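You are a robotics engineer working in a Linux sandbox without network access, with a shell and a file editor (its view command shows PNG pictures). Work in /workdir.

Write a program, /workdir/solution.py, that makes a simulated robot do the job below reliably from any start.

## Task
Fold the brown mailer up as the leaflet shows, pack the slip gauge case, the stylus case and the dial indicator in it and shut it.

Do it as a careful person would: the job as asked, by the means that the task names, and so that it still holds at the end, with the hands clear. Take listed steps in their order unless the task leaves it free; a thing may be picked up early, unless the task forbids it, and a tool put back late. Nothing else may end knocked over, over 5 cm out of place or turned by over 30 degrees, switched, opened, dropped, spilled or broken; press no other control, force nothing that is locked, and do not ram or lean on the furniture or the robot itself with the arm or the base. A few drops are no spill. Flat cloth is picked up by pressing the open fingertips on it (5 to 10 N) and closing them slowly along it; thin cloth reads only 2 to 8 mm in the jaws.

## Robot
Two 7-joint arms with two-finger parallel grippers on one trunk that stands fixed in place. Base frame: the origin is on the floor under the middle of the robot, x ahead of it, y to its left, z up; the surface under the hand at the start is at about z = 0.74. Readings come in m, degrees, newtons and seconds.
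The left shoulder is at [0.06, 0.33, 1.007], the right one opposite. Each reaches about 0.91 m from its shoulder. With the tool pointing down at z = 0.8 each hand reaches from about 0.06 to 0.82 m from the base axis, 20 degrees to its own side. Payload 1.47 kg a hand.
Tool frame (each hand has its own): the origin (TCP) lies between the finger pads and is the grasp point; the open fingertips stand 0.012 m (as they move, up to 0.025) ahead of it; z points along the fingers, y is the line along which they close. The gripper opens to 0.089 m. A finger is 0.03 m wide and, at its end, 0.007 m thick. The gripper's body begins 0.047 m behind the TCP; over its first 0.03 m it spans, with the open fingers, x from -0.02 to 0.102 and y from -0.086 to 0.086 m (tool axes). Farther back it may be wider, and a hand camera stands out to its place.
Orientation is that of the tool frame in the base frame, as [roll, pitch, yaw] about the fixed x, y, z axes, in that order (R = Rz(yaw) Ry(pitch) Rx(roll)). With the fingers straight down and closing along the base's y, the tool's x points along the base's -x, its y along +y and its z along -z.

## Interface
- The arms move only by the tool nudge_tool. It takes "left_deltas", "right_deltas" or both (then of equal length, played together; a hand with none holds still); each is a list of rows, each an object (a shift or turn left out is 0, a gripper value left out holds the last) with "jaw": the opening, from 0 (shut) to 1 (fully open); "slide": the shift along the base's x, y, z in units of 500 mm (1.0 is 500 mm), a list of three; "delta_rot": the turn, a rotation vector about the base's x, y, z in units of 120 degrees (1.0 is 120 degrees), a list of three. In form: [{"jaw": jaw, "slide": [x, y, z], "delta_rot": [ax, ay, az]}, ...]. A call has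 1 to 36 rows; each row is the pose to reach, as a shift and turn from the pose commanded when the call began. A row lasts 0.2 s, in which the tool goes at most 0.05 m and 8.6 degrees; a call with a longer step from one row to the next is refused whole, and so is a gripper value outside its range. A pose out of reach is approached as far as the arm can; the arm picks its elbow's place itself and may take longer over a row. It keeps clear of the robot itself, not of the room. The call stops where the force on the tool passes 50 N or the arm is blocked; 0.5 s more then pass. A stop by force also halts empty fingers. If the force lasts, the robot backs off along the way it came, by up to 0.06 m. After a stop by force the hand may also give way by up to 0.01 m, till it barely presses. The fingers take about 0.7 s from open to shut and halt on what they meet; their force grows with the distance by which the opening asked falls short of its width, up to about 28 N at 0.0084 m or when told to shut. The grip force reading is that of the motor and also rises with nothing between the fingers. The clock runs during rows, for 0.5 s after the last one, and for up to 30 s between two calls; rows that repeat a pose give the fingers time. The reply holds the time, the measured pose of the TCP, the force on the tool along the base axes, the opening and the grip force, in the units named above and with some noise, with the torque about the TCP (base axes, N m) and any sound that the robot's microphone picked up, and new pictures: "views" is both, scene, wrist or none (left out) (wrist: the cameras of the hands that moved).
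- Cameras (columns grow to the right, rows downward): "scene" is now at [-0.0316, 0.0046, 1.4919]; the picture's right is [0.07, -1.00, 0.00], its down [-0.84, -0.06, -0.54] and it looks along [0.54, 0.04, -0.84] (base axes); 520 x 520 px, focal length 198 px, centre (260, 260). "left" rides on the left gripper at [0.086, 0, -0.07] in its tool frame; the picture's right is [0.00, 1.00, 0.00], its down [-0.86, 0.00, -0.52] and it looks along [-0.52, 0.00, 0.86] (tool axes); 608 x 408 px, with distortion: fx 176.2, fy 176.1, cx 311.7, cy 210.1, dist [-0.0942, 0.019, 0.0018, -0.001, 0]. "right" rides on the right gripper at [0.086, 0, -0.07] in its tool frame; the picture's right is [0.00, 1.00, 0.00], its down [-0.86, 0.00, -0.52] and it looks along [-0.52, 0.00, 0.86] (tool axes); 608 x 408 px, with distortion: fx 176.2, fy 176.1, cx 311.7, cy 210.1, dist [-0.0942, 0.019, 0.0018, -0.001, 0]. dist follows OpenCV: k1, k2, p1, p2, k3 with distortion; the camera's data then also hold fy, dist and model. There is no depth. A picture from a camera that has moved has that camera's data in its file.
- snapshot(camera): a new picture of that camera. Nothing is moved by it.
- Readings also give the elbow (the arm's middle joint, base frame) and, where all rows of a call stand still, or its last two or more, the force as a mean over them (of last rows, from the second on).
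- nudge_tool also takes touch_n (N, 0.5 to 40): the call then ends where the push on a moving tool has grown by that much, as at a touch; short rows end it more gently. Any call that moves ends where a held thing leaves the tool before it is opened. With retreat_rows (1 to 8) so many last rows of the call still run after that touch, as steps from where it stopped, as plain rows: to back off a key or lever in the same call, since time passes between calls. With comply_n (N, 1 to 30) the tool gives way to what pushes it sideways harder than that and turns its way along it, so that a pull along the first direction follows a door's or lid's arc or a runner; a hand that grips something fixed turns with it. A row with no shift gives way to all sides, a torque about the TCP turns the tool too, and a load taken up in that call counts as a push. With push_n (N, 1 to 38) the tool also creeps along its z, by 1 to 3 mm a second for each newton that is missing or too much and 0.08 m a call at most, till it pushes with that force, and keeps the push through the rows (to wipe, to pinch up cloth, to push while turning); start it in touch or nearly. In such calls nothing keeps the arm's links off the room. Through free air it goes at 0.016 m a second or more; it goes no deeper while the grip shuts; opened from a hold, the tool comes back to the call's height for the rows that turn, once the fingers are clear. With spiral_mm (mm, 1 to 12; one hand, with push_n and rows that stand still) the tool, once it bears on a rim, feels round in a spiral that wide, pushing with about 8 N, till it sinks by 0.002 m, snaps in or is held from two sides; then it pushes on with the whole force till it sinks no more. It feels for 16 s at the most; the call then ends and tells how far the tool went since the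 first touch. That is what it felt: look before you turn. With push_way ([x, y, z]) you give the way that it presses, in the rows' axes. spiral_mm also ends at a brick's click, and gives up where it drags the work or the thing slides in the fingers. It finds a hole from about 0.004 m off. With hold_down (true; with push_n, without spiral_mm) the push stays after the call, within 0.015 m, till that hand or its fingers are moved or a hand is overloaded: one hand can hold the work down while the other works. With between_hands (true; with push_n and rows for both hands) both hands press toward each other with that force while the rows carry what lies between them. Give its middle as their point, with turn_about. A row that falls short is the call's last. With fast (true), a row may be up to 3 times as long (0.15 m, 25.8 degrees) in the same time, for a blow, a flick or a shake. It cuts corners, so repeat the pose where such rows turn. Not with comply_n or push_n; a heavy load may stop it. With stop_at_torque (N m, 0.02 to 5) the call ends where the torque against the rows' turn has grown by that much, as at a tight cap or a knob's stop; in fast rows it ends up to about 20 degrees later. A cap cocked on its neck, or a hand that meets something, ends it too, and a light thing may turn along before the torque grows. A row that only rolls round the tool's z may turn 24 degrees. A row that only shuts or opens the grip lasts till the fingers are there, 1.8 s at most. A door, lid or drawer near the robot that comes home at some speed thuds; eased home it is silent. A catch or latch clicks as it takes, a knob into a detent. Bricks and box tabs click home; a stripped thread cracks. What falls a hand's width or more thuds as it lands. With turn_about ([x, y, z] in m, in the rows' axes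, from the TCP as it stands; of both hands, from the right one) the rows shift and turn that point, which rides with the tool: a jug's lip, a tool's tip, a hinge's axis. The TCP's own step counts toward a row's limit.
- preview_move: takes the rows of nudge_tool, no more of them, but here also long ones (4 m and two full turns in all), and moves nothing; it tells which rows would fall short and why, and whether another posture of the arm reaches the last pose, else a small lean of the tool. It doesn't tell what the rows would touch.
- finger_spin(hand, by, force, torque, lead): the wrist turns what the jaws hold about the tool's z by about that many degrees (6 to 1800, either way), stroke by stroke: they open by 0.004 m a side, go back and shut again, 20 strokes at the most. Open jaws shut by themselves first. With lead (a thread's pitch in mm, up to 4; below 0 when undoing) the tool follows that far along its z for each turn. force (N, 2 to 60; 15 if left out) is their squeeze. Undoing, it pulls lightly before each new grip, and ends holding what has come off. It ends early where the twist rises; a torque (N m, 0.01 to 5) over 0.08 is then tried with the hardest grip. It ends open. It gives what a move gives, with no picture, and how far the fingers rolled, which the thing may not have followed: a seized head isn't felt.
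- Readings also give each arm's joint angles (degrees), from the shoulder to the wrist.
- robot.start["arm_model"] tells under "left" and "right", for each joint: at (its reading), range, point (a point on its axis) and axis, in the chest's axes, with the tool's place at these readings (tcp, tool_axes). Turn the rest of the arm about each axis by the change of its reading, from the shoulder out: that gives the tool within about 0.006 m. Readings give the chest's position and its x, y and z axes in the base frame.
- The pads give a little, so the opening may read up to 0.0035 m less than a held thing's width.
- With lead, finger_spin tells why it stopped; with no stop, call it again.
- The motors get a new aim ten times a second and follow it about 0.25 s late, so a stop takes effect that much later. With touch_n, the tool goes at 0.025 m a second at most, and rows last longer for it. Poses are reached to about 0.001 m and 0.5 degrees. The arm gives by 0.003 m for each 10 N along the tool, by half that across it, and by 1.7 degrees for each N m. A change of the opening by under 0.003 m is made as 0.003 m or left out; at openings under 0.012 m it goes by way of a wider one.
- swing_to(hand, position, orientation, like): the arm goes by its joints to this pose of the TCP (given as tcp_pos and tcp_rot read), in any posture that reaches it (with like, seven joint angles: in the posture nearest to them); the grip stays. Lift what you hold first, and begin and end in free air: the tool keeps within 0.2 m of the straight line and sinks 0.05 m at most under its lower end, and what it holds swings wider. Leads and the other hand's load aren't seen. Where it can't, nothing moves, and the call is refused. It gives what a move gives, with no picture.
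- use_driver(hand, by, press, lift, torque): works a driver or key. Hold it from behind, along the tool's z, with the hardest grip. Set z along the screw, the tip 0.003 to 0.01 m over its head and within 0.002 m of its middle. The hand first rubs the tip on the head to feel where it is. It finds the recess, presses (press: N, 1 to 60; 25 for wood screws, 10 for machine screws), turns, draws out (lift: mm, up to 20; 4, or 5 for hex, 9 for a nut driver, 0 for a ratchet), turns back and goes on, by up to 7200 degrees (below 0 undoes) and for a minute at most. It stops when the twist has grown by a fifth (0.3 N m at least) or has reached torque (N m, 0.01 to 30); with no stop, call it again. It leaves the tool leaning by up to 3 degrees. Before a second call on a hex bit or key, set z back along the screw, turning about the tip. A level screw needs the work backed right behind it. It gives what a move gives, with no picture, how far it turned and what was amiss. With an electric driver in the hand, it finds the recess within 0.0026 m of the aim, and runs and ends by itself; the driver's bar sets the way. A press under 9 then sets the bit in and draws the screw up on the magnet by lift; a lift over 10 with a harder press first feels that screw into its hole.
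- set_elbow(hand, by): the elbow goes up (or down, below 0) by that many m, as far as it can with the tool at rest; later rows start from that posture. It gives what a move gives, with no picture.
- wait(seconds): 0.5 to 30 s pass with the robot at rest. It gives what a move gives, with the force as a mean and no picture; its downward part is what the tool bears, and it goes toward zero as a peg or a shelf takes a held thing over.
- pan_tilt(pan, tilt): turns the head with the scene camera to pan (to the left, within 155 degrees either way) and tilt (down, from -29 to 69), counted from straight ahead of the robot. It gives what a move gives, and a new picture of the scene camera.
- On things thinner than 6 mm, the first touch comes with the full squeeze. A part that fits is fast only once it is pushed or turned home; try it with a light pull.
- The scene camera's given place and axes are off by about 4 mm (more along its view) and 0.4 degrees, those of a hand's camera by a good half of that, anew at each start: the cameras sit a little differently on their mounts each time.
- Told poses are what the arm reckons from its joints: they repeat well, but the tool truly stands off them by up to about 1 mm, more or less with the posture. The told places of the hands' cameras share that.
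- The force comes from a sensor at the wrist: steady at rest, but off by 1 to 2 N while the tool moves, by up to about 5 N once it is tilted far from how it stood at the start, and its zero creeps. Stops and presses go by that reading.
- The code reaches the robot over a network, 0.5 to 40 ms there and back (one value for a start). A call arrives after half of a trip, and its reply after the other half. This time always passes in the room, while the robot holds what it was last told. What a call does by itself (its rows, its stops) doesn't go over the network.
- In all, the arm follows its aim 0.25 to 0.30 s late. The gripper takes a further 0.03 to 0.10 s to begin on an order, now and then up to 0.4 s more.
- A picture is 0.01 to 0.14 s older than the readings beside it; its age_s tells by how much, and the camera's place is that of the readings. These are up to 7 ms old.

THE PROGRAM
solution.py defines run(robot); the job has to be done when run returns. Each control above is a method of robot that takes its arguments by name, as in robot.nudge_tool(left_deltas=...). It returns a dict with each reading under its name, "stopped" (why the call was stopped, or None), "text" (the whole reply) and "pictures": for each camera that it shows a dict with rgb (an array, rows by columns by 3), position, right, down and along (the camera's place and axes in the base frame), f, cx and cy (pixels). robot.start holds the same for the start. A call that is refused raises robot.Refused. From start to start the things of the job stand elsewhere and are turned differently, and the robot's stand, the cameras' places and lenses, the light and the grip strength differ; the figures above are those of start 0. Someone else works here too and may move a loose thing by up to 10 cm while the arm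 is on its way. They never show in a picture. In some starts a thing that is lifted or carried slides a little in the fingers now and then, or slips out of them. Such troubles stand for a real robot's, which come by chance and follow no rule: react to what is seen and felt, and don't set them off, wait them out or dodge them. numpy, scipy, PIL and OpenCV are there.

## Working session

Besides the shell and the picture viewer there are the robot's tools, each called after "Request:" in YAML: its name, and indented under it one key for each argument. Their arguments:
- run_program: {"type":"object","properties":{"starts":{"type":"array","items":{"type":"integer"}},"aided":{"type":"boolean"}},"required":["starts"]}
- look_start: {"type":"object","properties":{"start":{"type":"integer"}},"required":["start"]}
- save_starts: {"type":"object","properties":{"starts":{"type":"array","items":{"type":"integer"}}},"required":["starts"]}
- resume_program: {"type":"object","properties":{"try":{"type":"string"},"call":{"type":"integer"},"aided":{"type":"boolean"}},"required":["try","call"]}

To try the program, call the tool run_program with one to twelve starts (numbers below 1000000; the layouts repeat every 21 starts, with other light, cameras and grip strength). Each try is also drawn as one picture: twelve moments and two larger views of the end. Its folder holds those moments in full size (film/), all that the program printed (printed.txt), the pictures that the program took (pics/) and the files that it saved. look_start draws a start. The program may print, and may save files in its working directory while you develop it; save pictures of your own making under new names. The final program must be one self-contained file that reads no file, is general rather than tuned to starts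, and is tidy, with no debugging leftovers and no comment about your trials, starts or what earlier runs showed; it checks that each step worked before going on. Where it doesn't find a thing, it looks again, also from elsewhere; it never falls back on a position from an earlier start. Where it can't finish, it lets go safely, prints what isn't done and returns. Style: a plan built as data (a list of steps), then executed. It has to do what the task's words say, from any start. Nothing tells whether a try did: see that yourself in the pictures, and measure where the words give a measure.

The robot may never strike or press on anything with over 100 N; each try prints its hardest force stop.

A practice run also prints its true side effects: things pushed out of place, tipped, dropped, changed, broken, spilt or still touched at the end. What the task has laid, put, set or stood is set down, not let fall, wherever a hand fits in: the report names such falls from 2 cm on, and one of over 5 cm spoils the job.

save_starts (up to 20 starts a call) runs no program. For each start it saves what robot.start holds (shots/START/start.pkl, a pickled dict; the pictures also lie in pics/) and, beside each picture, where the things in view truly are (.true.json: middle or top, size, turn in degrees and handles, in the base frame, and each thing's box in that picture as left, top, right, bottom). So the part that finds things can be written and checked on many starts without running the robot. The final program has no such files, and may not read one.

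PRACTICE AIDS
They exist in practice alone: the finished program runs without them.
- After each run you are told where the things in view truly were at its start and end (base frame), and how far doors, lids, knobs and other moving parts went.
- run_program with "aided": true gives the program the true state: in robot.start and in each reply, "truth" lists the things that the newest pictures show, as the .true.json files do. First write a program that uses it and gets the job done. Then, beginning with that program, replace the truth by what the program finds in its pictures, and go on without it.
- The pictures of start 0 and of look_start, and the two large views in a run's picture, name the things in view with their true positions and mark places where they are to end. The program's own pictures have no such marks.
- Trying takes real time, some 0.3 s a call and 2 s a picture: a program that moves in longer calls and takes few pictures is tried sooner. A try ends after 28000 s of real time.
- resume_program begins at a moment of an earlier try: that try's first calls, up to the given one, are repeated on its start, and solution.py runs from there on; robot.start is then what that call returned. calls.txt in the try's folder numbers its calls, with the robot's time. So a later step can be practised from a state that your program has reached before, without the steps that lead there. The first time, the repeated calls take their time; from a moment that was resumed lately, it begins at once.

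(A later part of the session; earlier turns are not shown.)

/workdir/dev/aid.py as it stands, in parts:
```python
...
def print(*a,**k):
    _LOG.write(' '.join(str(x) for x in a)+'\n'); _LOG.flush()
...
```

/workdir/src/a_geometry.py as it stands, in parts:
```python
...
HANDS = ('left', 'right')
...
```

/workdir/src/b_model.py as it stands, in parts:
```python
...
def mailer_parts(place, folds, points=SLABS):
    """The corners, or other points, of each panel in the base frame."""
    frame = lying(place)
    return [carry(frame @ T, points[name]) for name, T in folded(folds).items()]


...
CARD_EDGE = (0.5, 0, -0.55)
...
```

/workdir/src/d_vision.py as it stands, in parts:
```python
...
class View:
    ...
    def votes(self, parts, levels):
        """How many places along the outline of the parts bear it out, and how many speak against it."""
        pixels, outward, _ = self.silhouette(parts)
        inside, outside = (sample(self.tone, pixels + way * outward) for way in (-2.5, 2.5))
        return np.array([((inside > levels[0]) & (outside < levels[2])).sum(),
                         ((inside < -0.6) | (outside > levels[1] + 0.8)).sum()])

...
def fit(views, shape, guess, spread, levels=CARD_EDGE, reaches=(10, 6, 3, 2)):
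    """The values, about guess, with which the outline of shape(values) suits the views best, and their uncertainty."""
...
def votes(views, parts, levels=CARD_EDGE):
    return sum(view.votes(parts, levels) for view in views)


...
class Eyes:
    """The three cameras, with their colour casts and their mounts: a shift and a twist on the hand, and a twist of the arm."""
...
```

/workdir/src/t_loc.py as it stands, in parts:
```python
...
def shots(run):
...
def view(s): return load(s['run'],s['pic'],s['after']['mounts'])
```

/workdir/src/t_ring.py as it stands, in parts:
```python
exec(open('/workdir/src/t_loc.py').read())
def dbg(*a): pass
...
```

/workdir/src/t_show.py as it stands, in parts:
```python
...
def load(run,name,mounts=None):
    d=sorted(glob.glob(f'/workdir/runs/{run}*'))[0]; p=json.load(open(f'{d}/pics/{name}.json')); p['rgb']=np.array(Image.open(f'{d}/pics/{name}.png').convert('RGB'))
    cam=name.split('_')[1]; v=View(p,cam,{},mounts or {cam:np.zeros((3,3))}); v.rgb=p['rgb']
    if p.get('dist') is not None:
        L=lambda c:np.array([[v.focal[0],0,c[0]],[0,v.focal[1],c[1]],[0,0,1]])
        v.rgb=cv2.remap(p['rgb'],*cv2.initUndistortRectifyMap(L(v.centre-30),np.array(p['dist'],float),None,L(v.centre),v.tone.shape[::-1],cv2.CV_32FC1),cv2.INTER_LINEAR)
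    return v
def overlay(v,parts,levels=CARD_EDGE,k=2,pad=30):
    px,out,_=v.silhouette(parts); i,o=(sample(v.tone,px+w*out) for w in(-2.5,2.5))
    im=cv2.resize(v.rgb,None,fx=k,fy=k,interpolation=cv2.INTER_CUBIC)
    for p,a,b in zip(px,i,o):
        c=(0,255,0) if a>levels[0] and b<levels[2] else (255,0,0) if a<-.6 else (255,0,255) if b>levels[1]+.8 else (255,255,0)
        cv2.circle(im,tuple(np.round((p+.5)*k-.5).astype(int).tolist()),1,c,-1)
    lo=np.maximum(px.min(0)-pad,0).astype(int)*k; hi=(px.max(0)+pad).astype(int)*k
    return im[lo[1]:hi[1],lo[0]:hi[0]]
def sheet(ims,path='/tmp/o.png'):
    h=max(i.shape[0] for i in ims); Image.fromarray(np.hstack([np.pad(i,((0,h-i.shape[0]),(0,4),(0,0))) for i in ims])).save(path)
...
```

```bash
cd /workdir && grep -v "^ *File\|^Traceback\|^    " runs/057_start110/log.txt | cut -c1-170 | head -40; ls runs/057_start110/pics | head -30; cat src/d_vision.py
```

```text
== 0 find the blank and the things to pack call 0 t0 real 0
SWING left elbow up [  13.  -20.   -2.  108.   -1.   91. -154.] [  13.7  -20.1   -2.7  108.7   -0.9   91.3 -153.9] 2.3 None
SWING right elbow up [  13.  -20.   -2.  108.   -1.   91. -154.] [  14.2  -20.2   -3.2  108.7   -0.9   91.3 -153.8] 4.6 None
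  fit 5 [532.7  63.2 -71.9] [0.7 0.8 0.3] 313 46
surveyed t6 P(532.7,63.2,-71.9)  B(2.2,-0.4,1.0;-0)  
  items {'slip': array([ 456., -160.,   18.]), 'styl': array([380., -49.,  27.]), 'dial': array([640., 432., 333.])}
site [495. -10. -90.] 308 0
== 1 make room and slide the blank to the work place call 8 t6 real 27
  fit 1 [533.1  63.6 -71.8] [0.5 0.6 0.2] 336 114
  fit 5 [533.1  63.6 -71.8] [0.5 0.6 0.2] 336 114
  fit 5 [533.1  63.6 -71.8] [0.5 0.6 0.2] 335 114
  fit 1 [533.3  63.4 -71.9] [0.5 0.6 0.2] 362 120
  fit 5 [533.3  63.5 -71.8] [0.5 0.6 0.2] 366 121
  fit 5 [533.3  63.5 -71.9] [0.5 0.6 0.2] 365 122
FAILED Traceback (most recent call last):
<run_path>.Trouble: the blank is not to be seen

failed t12 L(-178,-8,229)F(-0,-0,0)w89q[15,-10,-1,125,-0,65,-151] R(259,-150,228)F(-0,-0,-0)w89q[16,-9,-2,125,-0,65,-151] B(2,-0,1;-0)  
SWING left elbow up [  13.  -20.   -2.  108.   -1.   91. -154.] [  14.3  -19.8   -3.1  108.3   -1.    91.5 -153.8] 24.3 None
SWING right elbow up [  13.  -20.   -2.  108.   -1.   91. -154.] [  14.8  -20.1   -3.5  108.6   -1.1   91.4 -153.7] 26.5 None
  fit 1 [533.6  63.7 -71.9] [0.5 0.6 0.2] 334 122
  fit 5 [533.6  63.7 -71.9] [0.5 0.6 0.2] 332 121
  fit 5 [533.6  63.7 -71.9] [0.5 0.6 0.2] 334 121
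  fit 1 [533.6  63.6 -71.9] [0.5 0.6 0.2] 362 122
  fit 5 [533.6  63.6 -71.9] [0.5 0.6 0.2] 359 124
  fit 5 [533.6  63.6 -71.9] [0.5 0.6 0.2] 360 122
FAILED Traceback (most recent call last):
<run_path>.Trouble: the blank is not to be seen

failed t29 L(-179,-8,228)F(0,0,0)w89q[16,-10,-2,125,-0,64,-151] R(260,-150,228)F(-0,0,-0)w89q[16,-9,-2,125,-0,65,-151] B(2,-0,1;-0)  
SWING left elbow up [  13.  -20.   -2.  108.   -1.   91. -154.] [  15.   -20.2   -3.7  108.6   -1.2   91.3 -153.7] 41.2 None
SWING right elbow up [  13.  -20.   -2.  108.   -1.   91. -154.] [  15.3  -20.    -4.   108.3   -1.3   91.6 -153.6] 43.7 None
  fit 1 [533.5  63.5 -71.8] [0.5 0.6 0.2] 338 117
  fit 5 [533.5  63.5 -71.8] [0.5 0.6 0.2] 338 117
  fit 5 [533.5  63.5 -71.8] [0.5 0.6 0.2] 338 117
  fit 1 [533.3  63.2 -71.9] [0.5 0.6 0.2] 364 113
  fit 5 [533.3  63.2 -71.9] [0.5 0.6 0.2] 364 115
  fit 5 [533.3  63.2 -71.9] [0.5 0.6 0.2] 365 114
FAILED Traceback (most recent call last):
<run_path>.Trouble: the blank is not to be seen
000_left.json
000_left.png
000_right.json
000_right.png
000_scene.json
000_scene.png
007_scene.json
007_scene.png
008_left.json
008_left.png
009_right.json
009_right.png
012_left.json
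012_left.png
013_right.json
013_right.png
014_scene.json
014_scene.png
015_left.json
015_left.png
016_right.json
016_right.png
017_scene.json
017_scene.png
018_left.json
018_left.png
019_right.json
019_right.png
027_left.json
027_left.png


# ---------------------------------------------------------------- seeing

def sample(image, uv):
    """The image's values at these pixels; 0 outside it."""
    flat = np.clip(uv.reshape(-1, 2), -9, 9999).astype(np.float32)
    rows = np.vstack([flat, np.zeros((-len(flat) % 512 + 512, 2), np.float32)]).reshape(-1, 512, 2)
    return cv2.remap(image, rows, None, cv2.INTER_LINEAR).ravel()[:len(flat)].reshape(uv.shape[:-1])


class View:
    """One picture without its distortion. Its tone is -1 on the table, 1 on card and near 0 on grey things."""

    def __init__(self, picture, camera, casts, mounts):
        self.camera, self.mounts = camera, mounts
        self.told = np.array(picture['position']) * 1000
        self.axes = np.array([picture[k] for k in ('right', 'down', 'along')], float)
        self.focal = np.array([picture['f'], picture.get('fy', picture['f'])])
        self.centre = np.array([picture['cx'], picture['cy']], float)
        rgb = np.asarray(picture['rgb'], np.float32)
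        if picture.get('dist') is not None:
            lens = lambda centre: np.array([[self.focal[0], 0, centre[0]], [0, self.focal[1], centre[1]], [0, 0, 1]])
            maps = cv2.initUndistortRectifyMap(lens(self.centre), np.array(picture['dist'], float), None, lens(self.centre + 30),
                                               (rgb.shape[1] + 60, rgb.shape[0] + 60), cv2.CV_32FC1)
            rgb, self.centre = cv2.remap(rgb, *maps, cv2.INTER_LINEAR), self.centre + 30
        red, green, _ = cv2.split(cv2.GaussianBlur(rgb, (0, 0), 0.6))
        teal = (red < 0.92 * green) & (green > 60)
        if teal.mean() > 0.08 or camera not in casts:
            casts[camera] = 0.8 / np.median(red[teal] / green[teal]) if teal.any() else 1.0
        self.bright = red * np.float32(casts[camera])
        self.tone = (self.bright - green) / (self.bright + green + 8) / 0.103

    def project(self, points):
        """The pixels of these points, far outside the picture for those behind the camera."""
        shift, on_hand, of_arm = self.mounts[self.camera]
        seen = ((points - self.told) @ (twisted(of_arm) @ self.axes.T) - shift) @ twisted(on_hand)
        depth = seen[..., 2:]
        return np.where(depth > 10, self.centre + self.focal * seen[..., :2] / np.maximum(depth, 10), -1e4)

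    def cover(self, parts):
        """The pixels that these convex parts cover, and the two corners of each edge round each of them."""
        mask = np.zeros(self.tone.shape, np.float32)
        edges, first = [np.zeros((0, 2), int)], 0
        for part in parts:
            uv = self.project(part)
            if np.abs(uv).max() < 3000:
                hull = cv2.convexHull(uv.astype(np.float32), returnPoints=False).ravel()
                cv2.fillConvexPoly(mask, np.round(uv[hull] * 8).astype(np.int32), 1, shift=3)
                edges.append(first + np.stack([hull, np.roll(hull, -1)], 1))
            first += len(part)
        return mask, np.vstack(edges)

    def silhouette(self, parts):
        """Pixels along the outline of the parts, with the outward direction and the edge of each."""
        mask, edges = self.cover(parts)
        a, b = self.project(np.vstack(parts))[edges.T]
        sizes = np.linalg.norm(b - a, axis=1)
        counts = np.diff(np.floor(np.cumsum(sizes) / 3), prepend=0).astype(int)
        which = np.repeat(np.arange(len(edges)), counts)
        share = (np.arange(len(which)) - (np.cumsum(counts) - counts)[which] + 0.5) / counts[which]
        pixels = a[which] + (b - a)[which] * share[:, None]
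        outward = (b - a)[which][:, ::-1] * (1, -1) / sizes[which, None]
        keep = ((sample(mask, pixels + 2 * outward) + sample(mask, pixels + 4 * outward) < 0.1)
                & (sample(mask, pixels - 3 * outward) > 0.9))
        return pixels[keep], outward[keep], edges[which[keep]]

    def marks(self, parts, levels, reach):
        """Where, within reach of the outline of the parts, the tone falls through these levels."""
        pixels, outward, edges = self.silhouette(parts)
        offsets = np.arange(-reach - 2.5, reach + 3, 0.5)
        tones = sample(self.tone, pixels[:, None] + offsets[:, None] * outward[:, None])
        high, middle, low = levels
        inner, outer = tones[:, 5:-6], tones[:, 6:-5]
        found = (inner >= middle) & (outer < middle) & (tones[:, :-11] > high) & (tones[:, 11:] < low)
        shifts = np.where(found, offsets[5:-6] + 0.5 * (inner - middle) / np.maximum(inner - outer, 1e-6), 99)
        shift = shifts[np.arange(len(shifts)), np.abs(shifts).argmin(1)]
        keep = shift < 99
        return (pixels + shift[:, None] * outward)[keep], edges[keep]

    def votes(self, parts, levels):
        """How many places along the outline of the parts bear it out, and how many speak against it."""
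        pixels, outward, _ = self.silhouette(parts)
        inside, outside = (sample(self.tone, pixels + way * outward) for way in (-2.5, 2.5))
        return np.array([((inside > levels[0]) & (outside < levels[2])).sum(),
                         ((inside < -0.6) | (outside > levels[1] + 0.8)).sum()])

    def clutter(self, points, mailer):
        """The share of these points at which something bright shows that is neither the table nor the mailer."""
        uv = self.project(points)
        return ((sample(self.tone, uv) > -0.5) & (sample(self.bright, uv) > 60) & (sample(self.cover(mailer)[0], uv) < 0.5)).mean()

    def misses(self, corners, marks):
        pixels, edges = marks
        a, b = self.project(corners)[edges.T]
        along, off = b - a, pixels - a
        return (along[:, 0] * off[:, 1] - along[:, 1] * off[:, 0]) / (np.linalg.norm(along, axis=1) + 1e-9)


def fit(views, shape, guess, spread, levels=CARD_EDGE, reaches=(10, 6, 3, 2)):
    """The values, about guess, with which the outline of shape(values) suits the views best, and their uncertainty."""
    guess, spread = np.array(guess, float), np.array(spread, float)
    values = guess.copy()
    for reach in reaches:
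        parts = shape(values)
        marks = [view.marks(parts, levels, reach) for view in views]

        def misses(values):
            corners = np.vstack(shape(values))
            return np.concatenate([view.misses(corners, found) for view, found in zip(views, marks)])
        now = misses(values)
        slopes = np.stack([(misses(values + step) - now) / 0.05 for step in 0.05 * np.eye(len(values))], 1)
        change = np.zeros(len(values))
        for scale in (1, 0.5, 0.3, 0.25, 0.25):
            weights = 0.1 / (1 + ((now + slopes @ change) / (scale * reach)) ** 2)
            normal = slopes.T * weights @ slopes + np.diag(spread ** -2)
            change = -np.linalg.solve(normal, slopes.T * weights @ now + (values - guess) / spread ** 2)
        values += change
    return values, np.sqrt(np.diag(np.linalg.inv(normal)))


def votes(views, parts, levels=CARD_EDGE):
    return sum(view.votes(parts, levels) for view in views)


def merit(views, parts, levels=CARD_EDGE):
    return votes(views, parts, levels) @ (1, -1)


def search(views, specks, worth, around, span, steps, count=1):
    """Places, within span of around, at which the specks of a thing fall on the pixels of most worth, each with their mean worth."""
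    maps = [worth(view).astype(np.float32) for view in views]

    def scored(around, span, step):
        xs, ys, yaws = (c + d * np.arange(-(s // d), s // d + 1) for c, s, d in zip(around, span, step))
        shifts = at_height(lattice(xs, ys), TABLE)[:, None]
        scores = [sum(sample(image, view.project(specks @ turn(UP, yaw).T + shifts)).sum(1) for view, image in zip(views, maps))
                  for yaw in yaws]
        return lattice(xs, ys, yaws), np.transpose(scores).ravel()
    coarse, fine = np.array(steps)
    places, scores = scored(around, span, coarse)
    for _ in range(count):
        best = places[scores.argmax()]
        scores[(np.abs(places - best) < 2.5 * coarse).all(1)] = -np.inf
        near, worths = scored(best, coarse, fine)
        yield near[worths.argmax()], worths.max() / len(specks) / len(views)


def search_mailer(views, folds, around, span):
    specks = np.vstack(mailer_parts((0, 0, 0), folds, SPECKS)) - TABLE * UP
    worth = lambda view: np.interp(view.tone, (-0.9, -0.3, 0.5, 0.9), (-1.5, 0, 0, 1))
    return [place for place, _ in search(views, specks, worth, around, span, [(25, 25, 10), (6, 6, 2.5)], count=5)]


class Chart:
    """The table top as the views show it, in cells of the base frame."""
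    CELL = 4
    XS, YS = np.arange(200, 1000, CELL), np.arange(-760, 760, CELL)
    CELLS = lattice(XS, YS).reshape(len(XS), len(YS), 2)

    def __init__(self, views):
        seen = np.any([sample(view.tone, view.project(at_height(self.CELLS, TABLE))) < -0.6 for view in views], 0)
        self.bare = cv2.morphologyEx(seen.astype(np.uint8), cv2.MORPH_OPEN, np.ones((3, 3), np.uint8))
        require(self.bare.mean() > 0.1, 'the table is not in view')
        self.front = self.XS[self.bare.mean(1) > 0.2].min()
        self.right, self.left = self.YS[self.bare.mean(0) > 0.2][[0, -1]]

    def add(self, parts):
        """Counts the cells under and closely round these parts as table, as far as the table goes."""
        under = np.zeros_like(self.bare)
        for part in parts:
            cells = (part[:, 1::-1] - (self.YS[0], self.XS[0])) / self.CELL
            cv2.fillConvexPoly(under, cv2.convexHull(np.round(cells).astype(np.int32)), 1)
        self.bare |= cv2.dilate(under, np.ones((9, 9), np.uint8)) & (self.XS >= self.front)[:, None]

    def free(self, points):
        """For each point, whether no more than the table and the things of the job is there."""
        cells = (points[..., 1::-1] - (self.YS[0], self.XS[0])) / self.CELL
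        return sample(self.bare.astype(np.float32), cells) > 0.5

    def near(self, place, radius):
        return (self.bare > 0) & (np.linalg.norm(self.CELLS - place[:2], axis=2) < radius)

    @classmethod
    def candidates(cls, views, item, mailer, allowed):
        """Allowed cells where the item's colour lies with table or mailer all round it, the likeliest first."""
        def disc(radius):
            offsets = lattice(*[np.arange(-20, 21) * cls.CELL] * 2)
            return (np.linalg.norm(offsets, axis=1) <= radius).reshape(41, 41).astype(np.float32)
        core, ring = disc(0.6 * item.radius), disc(item.radius + 22) - disc(item.radius + 8)
        scores = []
        for view in views:
            uv = view.project(at_height(cls.CELLS, TABLE + item.top))
            tone, covered = sample(view.tone, uv), sample(view.cover(mailer)[0], uv) > 0.5
            like = (tone > item.tones[0]) & (tone < item.tones[1]) & ~covered & (sample(view.bright, uv) > 45)
            share = lambda mask, kernel: cv2.filter2D(mask.astype(np.float32), -1, kernel / kernel.sum())
            scores.append(share(like, core) * share((tone < -0.55) | covered, ring) ** 2)
        score = (np.max(scores, 0) + np.mean(scores, 0)) * allowed
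        for _ in range(3):
            if score.max() < 0.12:
                return
            best = cls.CELLS[np.unravel_index(score.argmax(), score.shape)]
            score[np.linalg.norm(cls.CELLS - best, axis=2) < 50] = 0
            yield best


def fit_item(views, item, mailer, around):
    """The item's place near around, with its stem along x if it has one; None if it doesn't stand out there by itself."""
    low, high = item.tones
    worth = lambda view: np.where(view.tone < -0.6, -1, np.where((view.tone > low) & (view.tone < high), 1, 0.3))
    guess, _ = next(search(views, at_height(filling(item.outline, 6), item.top), worth, (*around[:2], 0),
                           (21, 21, 0 if item.stem else 90), [(7, 7, 15), (2, 2, 3)]))
    place, _ = fit(views, item.parts, guess, (15, 15, 0.1 if item.stem else 20), item.edge, (6, 4, 3, 2))
    parts = item.parts(place)
    agree, against = votes(views, parts, item.edge)
    clearest = max(views, key=lambda view: view.votes(parts, item.edge)[0])
    if (agree < 0.3 * max(len(view.silhouette(parts)[0]) for view in views) or against > 0.7 * agree
            or clearest.clutter(carry(lying(place), item.ring), mailer) > 0.27):
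        return None
    if item.stem:
        yaws = np.arange(0, 360, 3)
        line = lambda aside: np.array([carry(lying([*place[:2], yaw]), lattice(range(29, item.stem - 3, 2), [aside], [8])) for yaw in yaws])
        tone = lambda aside: sum(np.minimum(sample(view.tone, view.project(line(aside))), 0.3).mean(1) for view in views)
        place[2] = yaws[(tone(0) - np.maximum(tone(-7), tone(7))).argmax()]
    return place


def find_item(views, item, mailer, allowed):
    for around in Chart.candidates(views, item, mailer, allowed):
        place = fit_item(views, item, mailer, around)
        if place is not None:
            return place
    return None


def find_packed(views, item, box, folds):
    """The item's place in the frame of the open box, or None if the hand cameras don't show it there."""
    low, high = item.tints
    panels = dict(zip(PANELS, mailer_parts(box, folds)))
    room = carry(lying(box), at_height(rectangle(-88, 88, -58, 58), CARD + item.top))

    def worth(view):
        hidden = view.cover([panels['front wall'], panels[f'{view.camera} inner wall']])[0]
        return np.where(hidden, -0.1, np.where((view.tone > low) & (view.tone < high) & (view.cover([room])[0] > 0), 1, -0.4))
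    place, score = next(search(views, at_height(filling(item.outline, 3), CARD + item.top), worth, box,
                               (36, 66, 0 if item.stem else 90), [(6, 6, 15), (1, 1, 3)]))
    place = np.array([*carry(np.linalg.inv(lying(box)), [*place[:2], TABLE])[:2], place[2] - box[2]])
    dbg('  inbox', place.round(), round(score, 2))  #D
    return place if score > 0.25 else None


class Eyes:
    """The three cameras, with their colour casts and their mounts: a shift and a twist on the hand, and a twist of the arm."""

    def __init__(self, robot):
        self.robot = robot
        self.casts = {}
        self.mounts = {camera: np.zeros((3, 3)) for camera in ('scene', *HANDS)}

    def views(self, *cameras):
        return [View(self.robot.snapshot(camera=camera)['pictures'][camera], camera, self.casts, self.mounts) for camera in cameras]

    def calibrate(self, views, place):
        """Fits the mounts of the hand cameras to views of the flat blank; tells whether they agree."""
        def shape(values):
            self.mounts.update(zip(HANDS, values[3:].reshape(2, 3, 3)))
            return mailer_parts(values[:3], {})
        values, _ = fit(views, shape, [*place, *np.zeros(18)], [10, 10, 4, *np.repeat([2.5, 0.3, 0.2] * 2, 3)], reaches=(10, 8, 6, 4, 3, 2))
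        if all(agree > 3 * against for agree, against in (view.votes(shape(values), CARD_EDGE) for view in views)):
            return True
        shape(np.zeros(21))
        return False
```

```bash
cd /workdir && timeout 100 python3 dev/sum.py 057 | grep -v "QLIM\|^1   items\|eased\|END real\|^0 site\|packed\|23 end" | sed 's/ errs .*//' | cut -c1-170 | awk '/057_start110/{s=1} /057_start111/{s=0} !s'
```

```text
## 057_start105
1 STOP stopped in row 5 (right hand): the held thing left the tool; the commanded pose is now the measured one
1 <run_path>.Trouble: the slip gauge case slipped out of the fingers
1 failed t41 L(-239,57,228)F(0,-0,-0)w89 R(318,-106,28)F(-0,-0,0)w0 B(-3,0,1;-0)  
3   astray left [ 8.4 -0.4  3.9] 1.1 0.5 139.0
3 push t143 L(-30,-131,0)F(-3,-15,7)w0 R(-16,51,5)F(1,4,22)w0 B(-2,10,1;-1) fw=2 
3   astray left [3.2 1.2 1.6] 0.4 0.7 147.7
20 NOTE skew -0.23576089132080824
24 NOTE lid 65.04143433558272 89.93763189112633
moves ppps walls [89.6, 86.3]
## 057_start106
3 push t136 L(-29,-135,0)F(-2,-13,6)w0 R(-15,48,4)F(1,1,20)w0 B(-1,6,1;-1)  
3   astray left [ 8.1 -0.3  2.8] 1.3 0.4 140.2
3 push t145 L(-30,-131,0)F(-2,-13,6)w0 R(-15,51,4)F(0,5,22)w0 B(-1,9,1;-1) fw=3 
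19 NOTE swing refused right over the wing
20 NOTE skew 0.07146068563388042
24 NOTE lid 65.04150853616761 85.60963919809001
moves pppsss walls [90.0, 87.2]
## 057_start107
3 arc t136 L(-32,-129,20)F(-2,-13,-1)w0 R(-17,51,4)F(0,5,20)w0 B(-3,9,2;-1) fw=18 
3   astray left [ 6.8 -2.1  4.1] 1.1 0.6 136.9
3 push t141 L(-30,-132,0)F(-2,-14,7)w0 R(-17,51,4)F(0,5,21)w0 B(-3,9,1;-1)  
16 STOP stopped in row 11 (right hand): the held thing left the tool; the commanded pose is now the measured one
16 <run_path>.Trouble: the slip gauge case slipped out of the fingers
16 failed t407 L(-288,-39,200)F(0,-0,0)w88 R(230,-22,31)F(-0,-0,-0)w1 B(0,-1,1;0) riw=89 rwt=90 
20 NOTE skew 0.6838699364765688
20 tilted t550 L(-87,-18,91)F(2,1,1)w3 R(85,-20,89)F(-2,1,-0)w3 B(-0,6,2;0) liw=89 llw=90 riw=90 rlw=91 rwt=90 
21 astride t562 L(-87,-19,91)F(-0,-1,2)w3 R(58,-64,157)F(0,0,-1)w40 B(-1,6,1;1) liw=89 lid=51 rwt=90 
22 straddled t575 L(-24,-26,136)F(1,2,3)w76 R(57,-63,157)F(-0,-0,0)w3 B(-0,6,1;0) liw=89 rwt=90 
23 tucked t588 L(-25,-15,102)F(-1,-4,3)w41 R(94,12,69)F(2,-1,15)w0 B(-1,8,1;-1) lid=58 riw=90 rwt=90 tf=119 
23 turned t592 L(-25,-39,98)F(-2,1,4)w71 R(94,12,69)F(1,-1,14)w0 B(-1,8,1;-1) lid=70 riw=90 rwt=90 tf=103 
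23 pressed t597 L(-24,-39,68)F(-1,4,8)w72 R(93,12,69)F(1,-1,14)w0 B(-1,8,1;-1) lwt=90 lid=91 riw=90 rwt=90 tf=89 
24 NOTE lid 65.24139723531857 85.51878548730411
moves pppss walls [88.6, 86.1]
## 057_start108
3   astray left [ 8.5 -1.4  4.4] 1.1 0.3 140.2
3 push t144 L(-30,-131,0)F(-1,-14,7)w0 R(-16,51,4)F(2,5,21)w0 B(-1,9,1;-0) fw=2 
19 bitten t510 L(-116,51,146)F(-2,0,-0)w23 R(117,50,145)F(2,1,0)w23 B(5,1,2;-1) llw=18 riw=89 rlw=16 rwt=90 
19 pinched t517 L(-107,37,145)F(-1,0,-2)w3 R(107,36,145)F(2,0,0)w3 B(2,2,2;-4) llw=54 rlw=46 rwt=90 
20 NOTE skew -3.4168916320489444
24 NOTE lid 64.84150853616768 85.8282667887177
moves pppsss walls [90.4, 85.9]
## 057_start109
3   astray left [ 8.4 -1.5  4. ] 1.3 0.5 188.4
3 push t193 L(-30,-132,1)F(0,-13,5)w0 R(-16,52,4)F(1,5,21)w0 B(-1,8,1;-1) fw=2 
19 pinched t569 L(-108,39,146)F(-2,-0,1)w3 R(107,38,146)F(3,1,0)w3 B(0,3,2;-4) llw=54 rlw=46 
20 NOTE skew -4.220504210721884
20 tilted t574 L(-87,-24,82)F(3,0,0)w3 R(86,-14,97)F(-2,-2,2)w3 B(-1,6,3;0)t1 llw=90 rlw=91 
21 astride t586 L(-88,-25,82)F(1,0,0)w3 R(58,-64,158)F(1,-4,-1)w40 B(-2,6,3;1)t1 lid=51 
22 folded t605 L(-26,-32,124)F(-0,2,3)w74 R(57,-71,135)F(2,-6,-1)w3 B(-2,2,1;1) lid=52 tf=40 
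24 NOTE lid 65.34154563626237 86.17008747732476
moves pppssssss walls [91.5, 87.8]
## 057_start111
1   astray right [-1.5 -0.9 -2.3] 0.2 0.2 96.1
3 arc t136 L(-32,-128,21)F(-2,-13,0)w0 R(-16,51,4)F(1,5,21)w0 B(-3,9,1;-0) fw=18 
3   astray left [ 9.2 -1.3  4.1] 1.4 0.3 136.9
3 push t142 L(-30,-132,-0)F(-0,-14,5)w0 R(-16,51,4)F(1,5,21)w0 B(-3,9,1;-0) fw=2 
3   astray left [2.9 0.  0.4] 0.3 0.8 146.0
20 NOTE skew 0.12248213593792912
21 astride t522 L(-86,-20,89)F(1,1,0)w3 R(58,-63,158)F(-2,-1,-1)w40 B(-0,5,2;1) lid=52 
23 tucked t548 L(-25,-14,102)F(-0,-3,2)w43 R(94,12,71)F(-1,-2,14)w0 B(-0,8,1;-1) lid=58 riw=89 tf=118 
23 turned t551 L(-25,-37,98)F(-1,2,4)w71 R(94,12,71)F(-1,-2,14)w0 B(-0,8,1;-1) lid=69 riw=89 tf=103 
23 pressed t556 L(-24,-38,65)F(0,4,7)w72 R(93,12,71)F(-1,-2,14)w0 B(-0,8,1;-1) lid=91 riw=89 tf=89 
24 NOTE lid 64.04150853616761 85.96635143789705
moves pppsss walls [88.5, 87.9]
## 057_start112
3   items {'slip': array([ 469., -487.,  -58.]), 'styl': None, 'dial': array([561., 456.,  60.])}
3 arc t120 L(-32,-128,20)F(-3,-13,-1)w0 R(-16,52,4)F(1,5,21)w0 B(-0,10,1;-0) fw=18 
3   astray left [ 8.3 -2.5  4.3] 1.4 0.4 122.3
3 push t127 L(-30,-131,0)F(-0,-13,4)w0 R(-16,52,4)F(1,5,21)w0 B(-0,10,1;-0)  
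17   hover stylus case [ 651. -487.  -56.] None [ 711. -471.  -55.] [  -3.   30.  -11.  101.   -2.   42. -135.]
17 STOP stopped in row 19 (right hand): the held thing left the tool; the commanded pose is now the measured one
17 <run_path>.Trouble: the stylus case slipped out of the fingers
17 failed t458 L(-229,-78,318)F(-0,-0,0)w89 R(162,-10,87)F(-0,0,-0)w0 B(1,-0,1;0)  
17 STOP stopped in row 15 (right hand): the held thing left the tool; the commanded pose is now the measured one
17 <run_path>.Trouble: the stylus case slipped out of the fingers
17 failed t506 L(-290,-40,200)F(-0,-1,0)w89 R(287,-31,32)F(-0,0,0)w0 B(1,-1,1;0) 
18 STOP stopped in row 4 (left hand): the held thing left the tool; the commanded pose is now the measured one
18 <run_path>.Trouble: the dial indicator slipped out of the fingers
18 failed t570 L(-401,29,30)F(-0,-1,0)w0 R(290,-39,201)F(-0,0,-0)w89 B(1,-1,1;0)  
18   hover dial indicator [526. 389.   0.] None [552. 445. 108.] [  3.  18. -11. 115.   2.  57.  -9.]
20 NOTE skew -1.4166382348180804
20 tilted t657 L(-87,-21,86)F(2,-0,1)w3 R(86,-18,91)F(-1,1,1)w3 B(-0,5,2;-0) llw=91 lid=52 rlw=91 
21 astride t669 L(-87,-21,86)F(1,-1,1)w3 R(57,-63,158)F(-0,-0,0)w40 B(-0,5,2;-0) lid=52 
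23   astray left [-5.   1.3 -6.7] 1.1 1.0 706.7
24 NOTE lid 64.44184243634163 85.86479194414925
moves ppps walls [89.3, 86.8]
## 057_start113
3   astray left [ 8.6 -2.1  3.4] 1.3 0.3 133.8
3 push t139 L(-30,-131,0)F(-2,-13,6)w0 R(-16,52,4)F(1,4,22)w0 B(-3,9,1;-1) fw=3 
3   astray left [2.8 0.7 1.3] 0.4 0.4 143.1
20 NOTE skew -0.12871118831694162
24 NOTE lid 64.6416940372061 85.70283582390496
moves pppss walls [90.9, 88.4]
## 057_start114
3 arc t116 L(-32,-129,21)F(-2,-13,-1)w0 R(-16,51,5)F(1,4,21)w0 B(-1,9,1;-1) fw=18 
3   astray left [ 8.1 -2.3  4.1] 1.6 0.3 116.8
3 push t122 L(-30,-132,0)F(-2,-14,7)w0 R(-16,51,5)F(1,4,21)w0 B(-1,9,1;-1) fw=3 
17 STOP stopped in row 5 (right hand): the held thing left the tool; the commanded pose is now the measured one
17 <run_path>.Trouble: the stylus case slipped out of the fingers
17 failed t420 L(-291,-40,200)F(0,-0,0)w89 R(419,109,32)F(1,-0,1)w0 B(0,-1,1;-0) 
17   hover stylus case [ 601. -425.    0.] None [ 665. -488.  -57.] [  6.  32. -18.  95.   8.  64. -15.]
20 NOTE skew -0.137923574962727
24 NOTE lid 65.0415456362623 85.92200207413254
moves ppps walls [89.1, 86.5]
## 057_start115
3   astray left [ 8.3 -1.9  4.1] 1.2 0.2 127.1
3 push t132 L(-30,-132,1)F(0,-13,4)w0 R(-16,51,4)F(1,4,22)w0 B(-2,10,1;-1)  
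7 <run_path>.Trouble: the walls do not come upright
7 failed t307 L(-94,1,14)F(-1,0,3)w3 R(146,-59,181)F(-0,0,-0)w89 B(1,-1,2;0) 
20 NOTE skew 0.011003741132668665
24 NOTE lid 64.84165693643342 85.40794958406617
moves pppss walls [90.2, 86.1]
## 057_start116
3   astray left [ 7.3 -1.7  3. ] 1.2 0.4 136.7
3 push t142 L(-30,-132,-0)F(-2,-14,6)w0 R(-16,52,4)F(1,4,21)w0 B(-1,10,1;-1) fw=2 
3   astray left [2.6 0.7 0.1] 0.5 0.2 145.7
4   astray right [-1.8  1.8 -0.3] 0.5 0.8 181.3
20 NOTE skew -0.35400188121937504
24 NOTE lid 64.14173113701827 86.08968924609586
moves pppss walls [89.5, 86.5]
```

```bash
cd /workdir && cat src/t_show.py; cat src/t_loc.py; python3 - <<'E'
import cv2,numpy as np
d='runs/057_start110/pics/'
a=[cv2.imread(d+n) for n in ('008_left.png','009_right.png','012_left.png','013_right.png')]
cv2.imwrite('/tmp/m.png',np.vstack([np.hstack(a[:2]),np.hstack(a[2:])]))
E
```

```text
"""t_show.py RUN x y yaw 'folds' pic [pic..]: overlay of votes"""
import json,sys,glob
from PIL import Image
for f in ('a_geometry','b_model','d_vision'): exec(open('/workdir/src/'+f+'.py').read())
def load(run,name,mounts=None):
    d=sorted(glob.glob(f'/workdir/runs/{run}*'))[0]; p=json.load(open(f'{d}/pics/{name}.json')); p['rgb']=np.array(Image.open(f'{d}/pics/{name}.png').convert('RGB'))
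    cam=name.split('_')[1]; v=View(p,cam,{},mounts or {cam:np.zeros((3,3))}); v.rgb=p['rgb']
    if p.get('dist') is not None:
        L=lambda c:np.array([[v.focal[0],0,c[0]],[0,v.focal[1],c[1]],[0,0,1]])
        v.rgb=cv2.remap(p['rgb'],*cv2.initUndistortRectifyMap(L(v.centre-30),np.array(p['dist'],float),None,L(v.centre),v.tone.shape[::-1],cv2.CV_32FC1),cv2.INTER_LINEAR)
    return v
def overlay(v,parts,levels=CARD_EDGE,k=2,pad=30):
    px,out,_=v.silhouette(parts); i,o=(sample(v.tone,px+w*out) for w in(-2.5,2.5))
    im=cv2.resize(v.rgb,None,fx=k,fy=k,interpolation=cv2.INTER_CUBIC)
    for p,a,b in zip(px,i,o):
        c=(0,255,0) if a>levels[0] and b<levels[2] else (255,0,0) if a<-.6 else (255,0,255) if b>levels[1]+.8 else (255,255,0)
        cv2.circle(im,tuple(np.round((p+.5)*k-.5).astype(int).tolist()),1,c,-1)
    lo=np.maximum(px.min(0)-pad,0).astype(int)*k; hi=(px.max(0)+pad).astype(int)*k
    return im[lo[1]:hi[1],lo[0]:hi[0]]
def sheet(ims,path='/tmp/o.png'):
    h=max(i.shape[0] for i in ims); Image.fromarray(np.hstack([np.pad(i,((0,h-i.shape[0]),(0,4),(0,0))) for i in ims])).save(path)
if __name__=='__main__':
    parts=mailer_parts([float(x) for x in sys.argv[2:5]],eval(sys.argv[5]))
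    sheet([overlay(load(sys.argv[1],n),parts) for n in sys.argv[6:]])
"""shots(run): the snapshots of a try with truth; helpers for offline fits"""
import re,ast,os,pickle,zlib,base64
exec(open('/workdir/src/t_show.py').read().split("if __name__")[0])
np.set_printoptions(precision=1,suppress=True,linewidth=200)
def shots(run):
    d=sorted(glob.glob(f'/workdir/runs/{run}*'))[0]
    pics=sorted((os.path.basename(p)[:-4] for p in glob.glob(d+'/pics/*.png') if not os.path.basename(p).startswith('000')),key=lambda n:int(n.split('_')[0]))
    T=[ast.literal_eval(l) for l in open(d+'/truths.txt')]
    S=[pickle.loads(zlib.decompress(base64.b64decode(l.split()[2]))) for l in open(d+'/states.txt')]
    out=[]
    for (call,cam,truth),pic in zip(T,pics):
        assert pic.endswith(cam),(pic,cam)
        s=[x for x in S if x['call']<call][-1]; nxt=([x for x in S if x['call']>=call]+[s])[0]
        th={x['name']:x for x in truth}; m=th.get('brown mailer')
        folds={n[13:].replace('lid wing','wing').replace('tuck flap','tuck'):t['now'] for n,t in th.items() if 'now' in t}
        out.append(dict(call=call,cam=cam,pic=pic,step=s['index'],job=s['job'],after=nxt['job'],th=th,folds=folds,place=m and np.array([m['centre'][0]*1000,m['centre'][1]*1000,m['yaw']]),run=run))
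    return out
def view(s): return load(s['run'],s['pic'],s['after']['mounts'])
```

View /tmp/m.png

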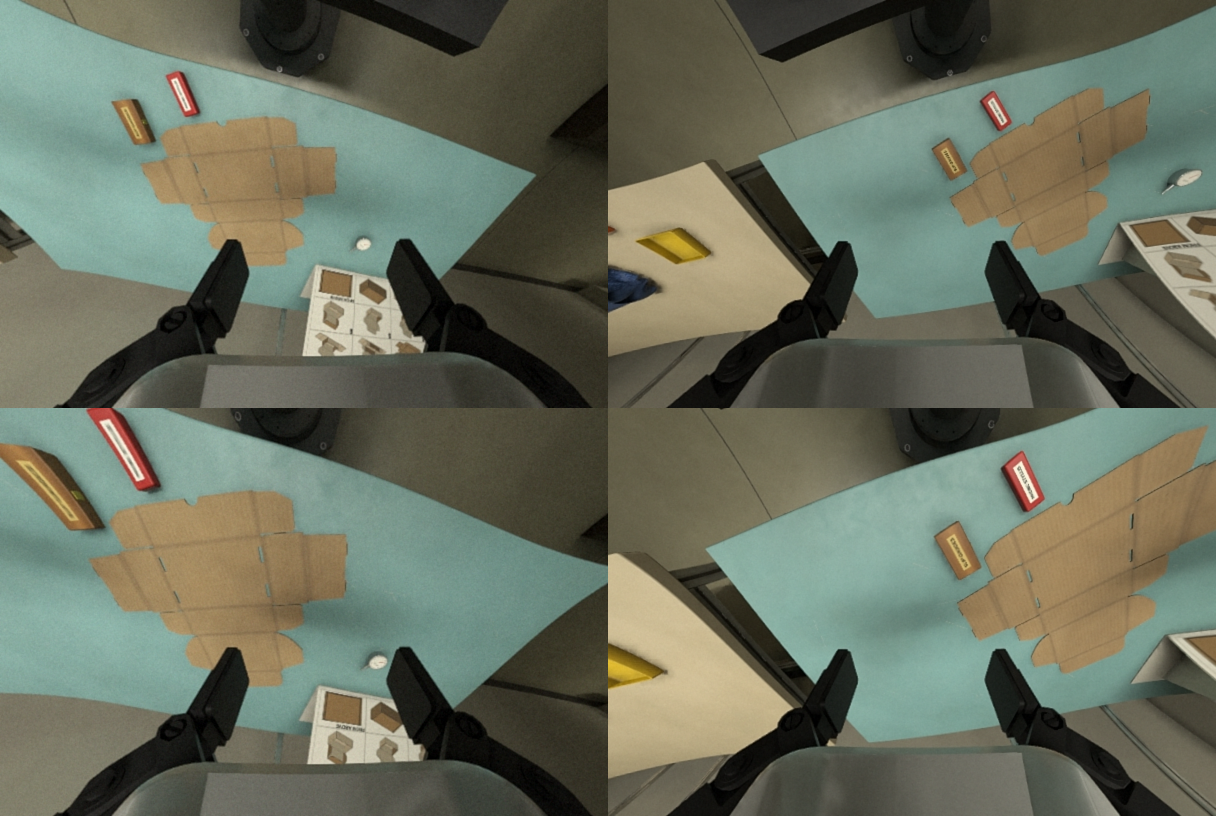

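```bash
cd /workdir/src && cat > /tmp/t1.py <<'E'
exec(open('/workdir/src/t_loc.py').read())
dbg=print
S=shots('057_start110')
print(S[0]['after']['mounts'])
ims=[]
for s in S[:5]:
    v=view(s); P=mailer_parts([533.1,63.6,-71.8],{}); print(s['pic'],s['place'],v.votes(P,CARD_EDGE), v.votes(mailer_parts(s['place'],{}),CARD_EDGE))
    if s['cam']!='scene': ims.append(overlay(v,P,pad=10))
sheet(ims[2:])
E=Eyes(None)
vs=[load('057_start110',s['pic'],E.mounts) for s in S[:3]]
def shape(values):
    E.mounts.update(zip(HANDS, values[3:].reshape(2, 3, 3))); return mailer_parts(values[:3], {})
values,_=fit(vs, shape, [532.7,63.2,-71.9, *np.zeros(18)], [10, 10, 4, *np.repeat([2.5, 0.3, 0.2] * 2, 3)], reaches=(10, 8, 6, 4, 3, 2))
print(values.round(2),[v.votes(shape(values),CARD_EDGE) for v in vs])
E
timeout 200 python3 /tmp/t1.py
```

```text
{'scene': array([[0., 0., 0.],
       [0., 0., 0.],
       [0., 0., 0.]]), 'left': array([[0., 0., 0.],
       [0., 0., 0.],
       [0., 0., 0.]]), 'right': array([[0., 0., 0.],
       [0., 0., 0.],
       [0., 0., 0.]])}
007_scene [533.  61. -72.] [26  4] [28  5]
008_left [533.  61. -72.] [50 48] [63 32]
009_right [533.  61. -72.] [230   2] [212   3]
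012_left [533.  61. -72.] [ 57 111] [ 68 108]
013_right [533.  61. -72.] [277   5] [236   6]
[528.   62.7 -71.7  -0.6   1.3   3.1  -0.1   0.1  -0.    0.1  -0.1   0.   -1.1  -1.8  -1.1   0.1   0.   -0.1  -0.    0.    0.1] [array([22, 25]), array([175,   6]), array([232,   3])]
```

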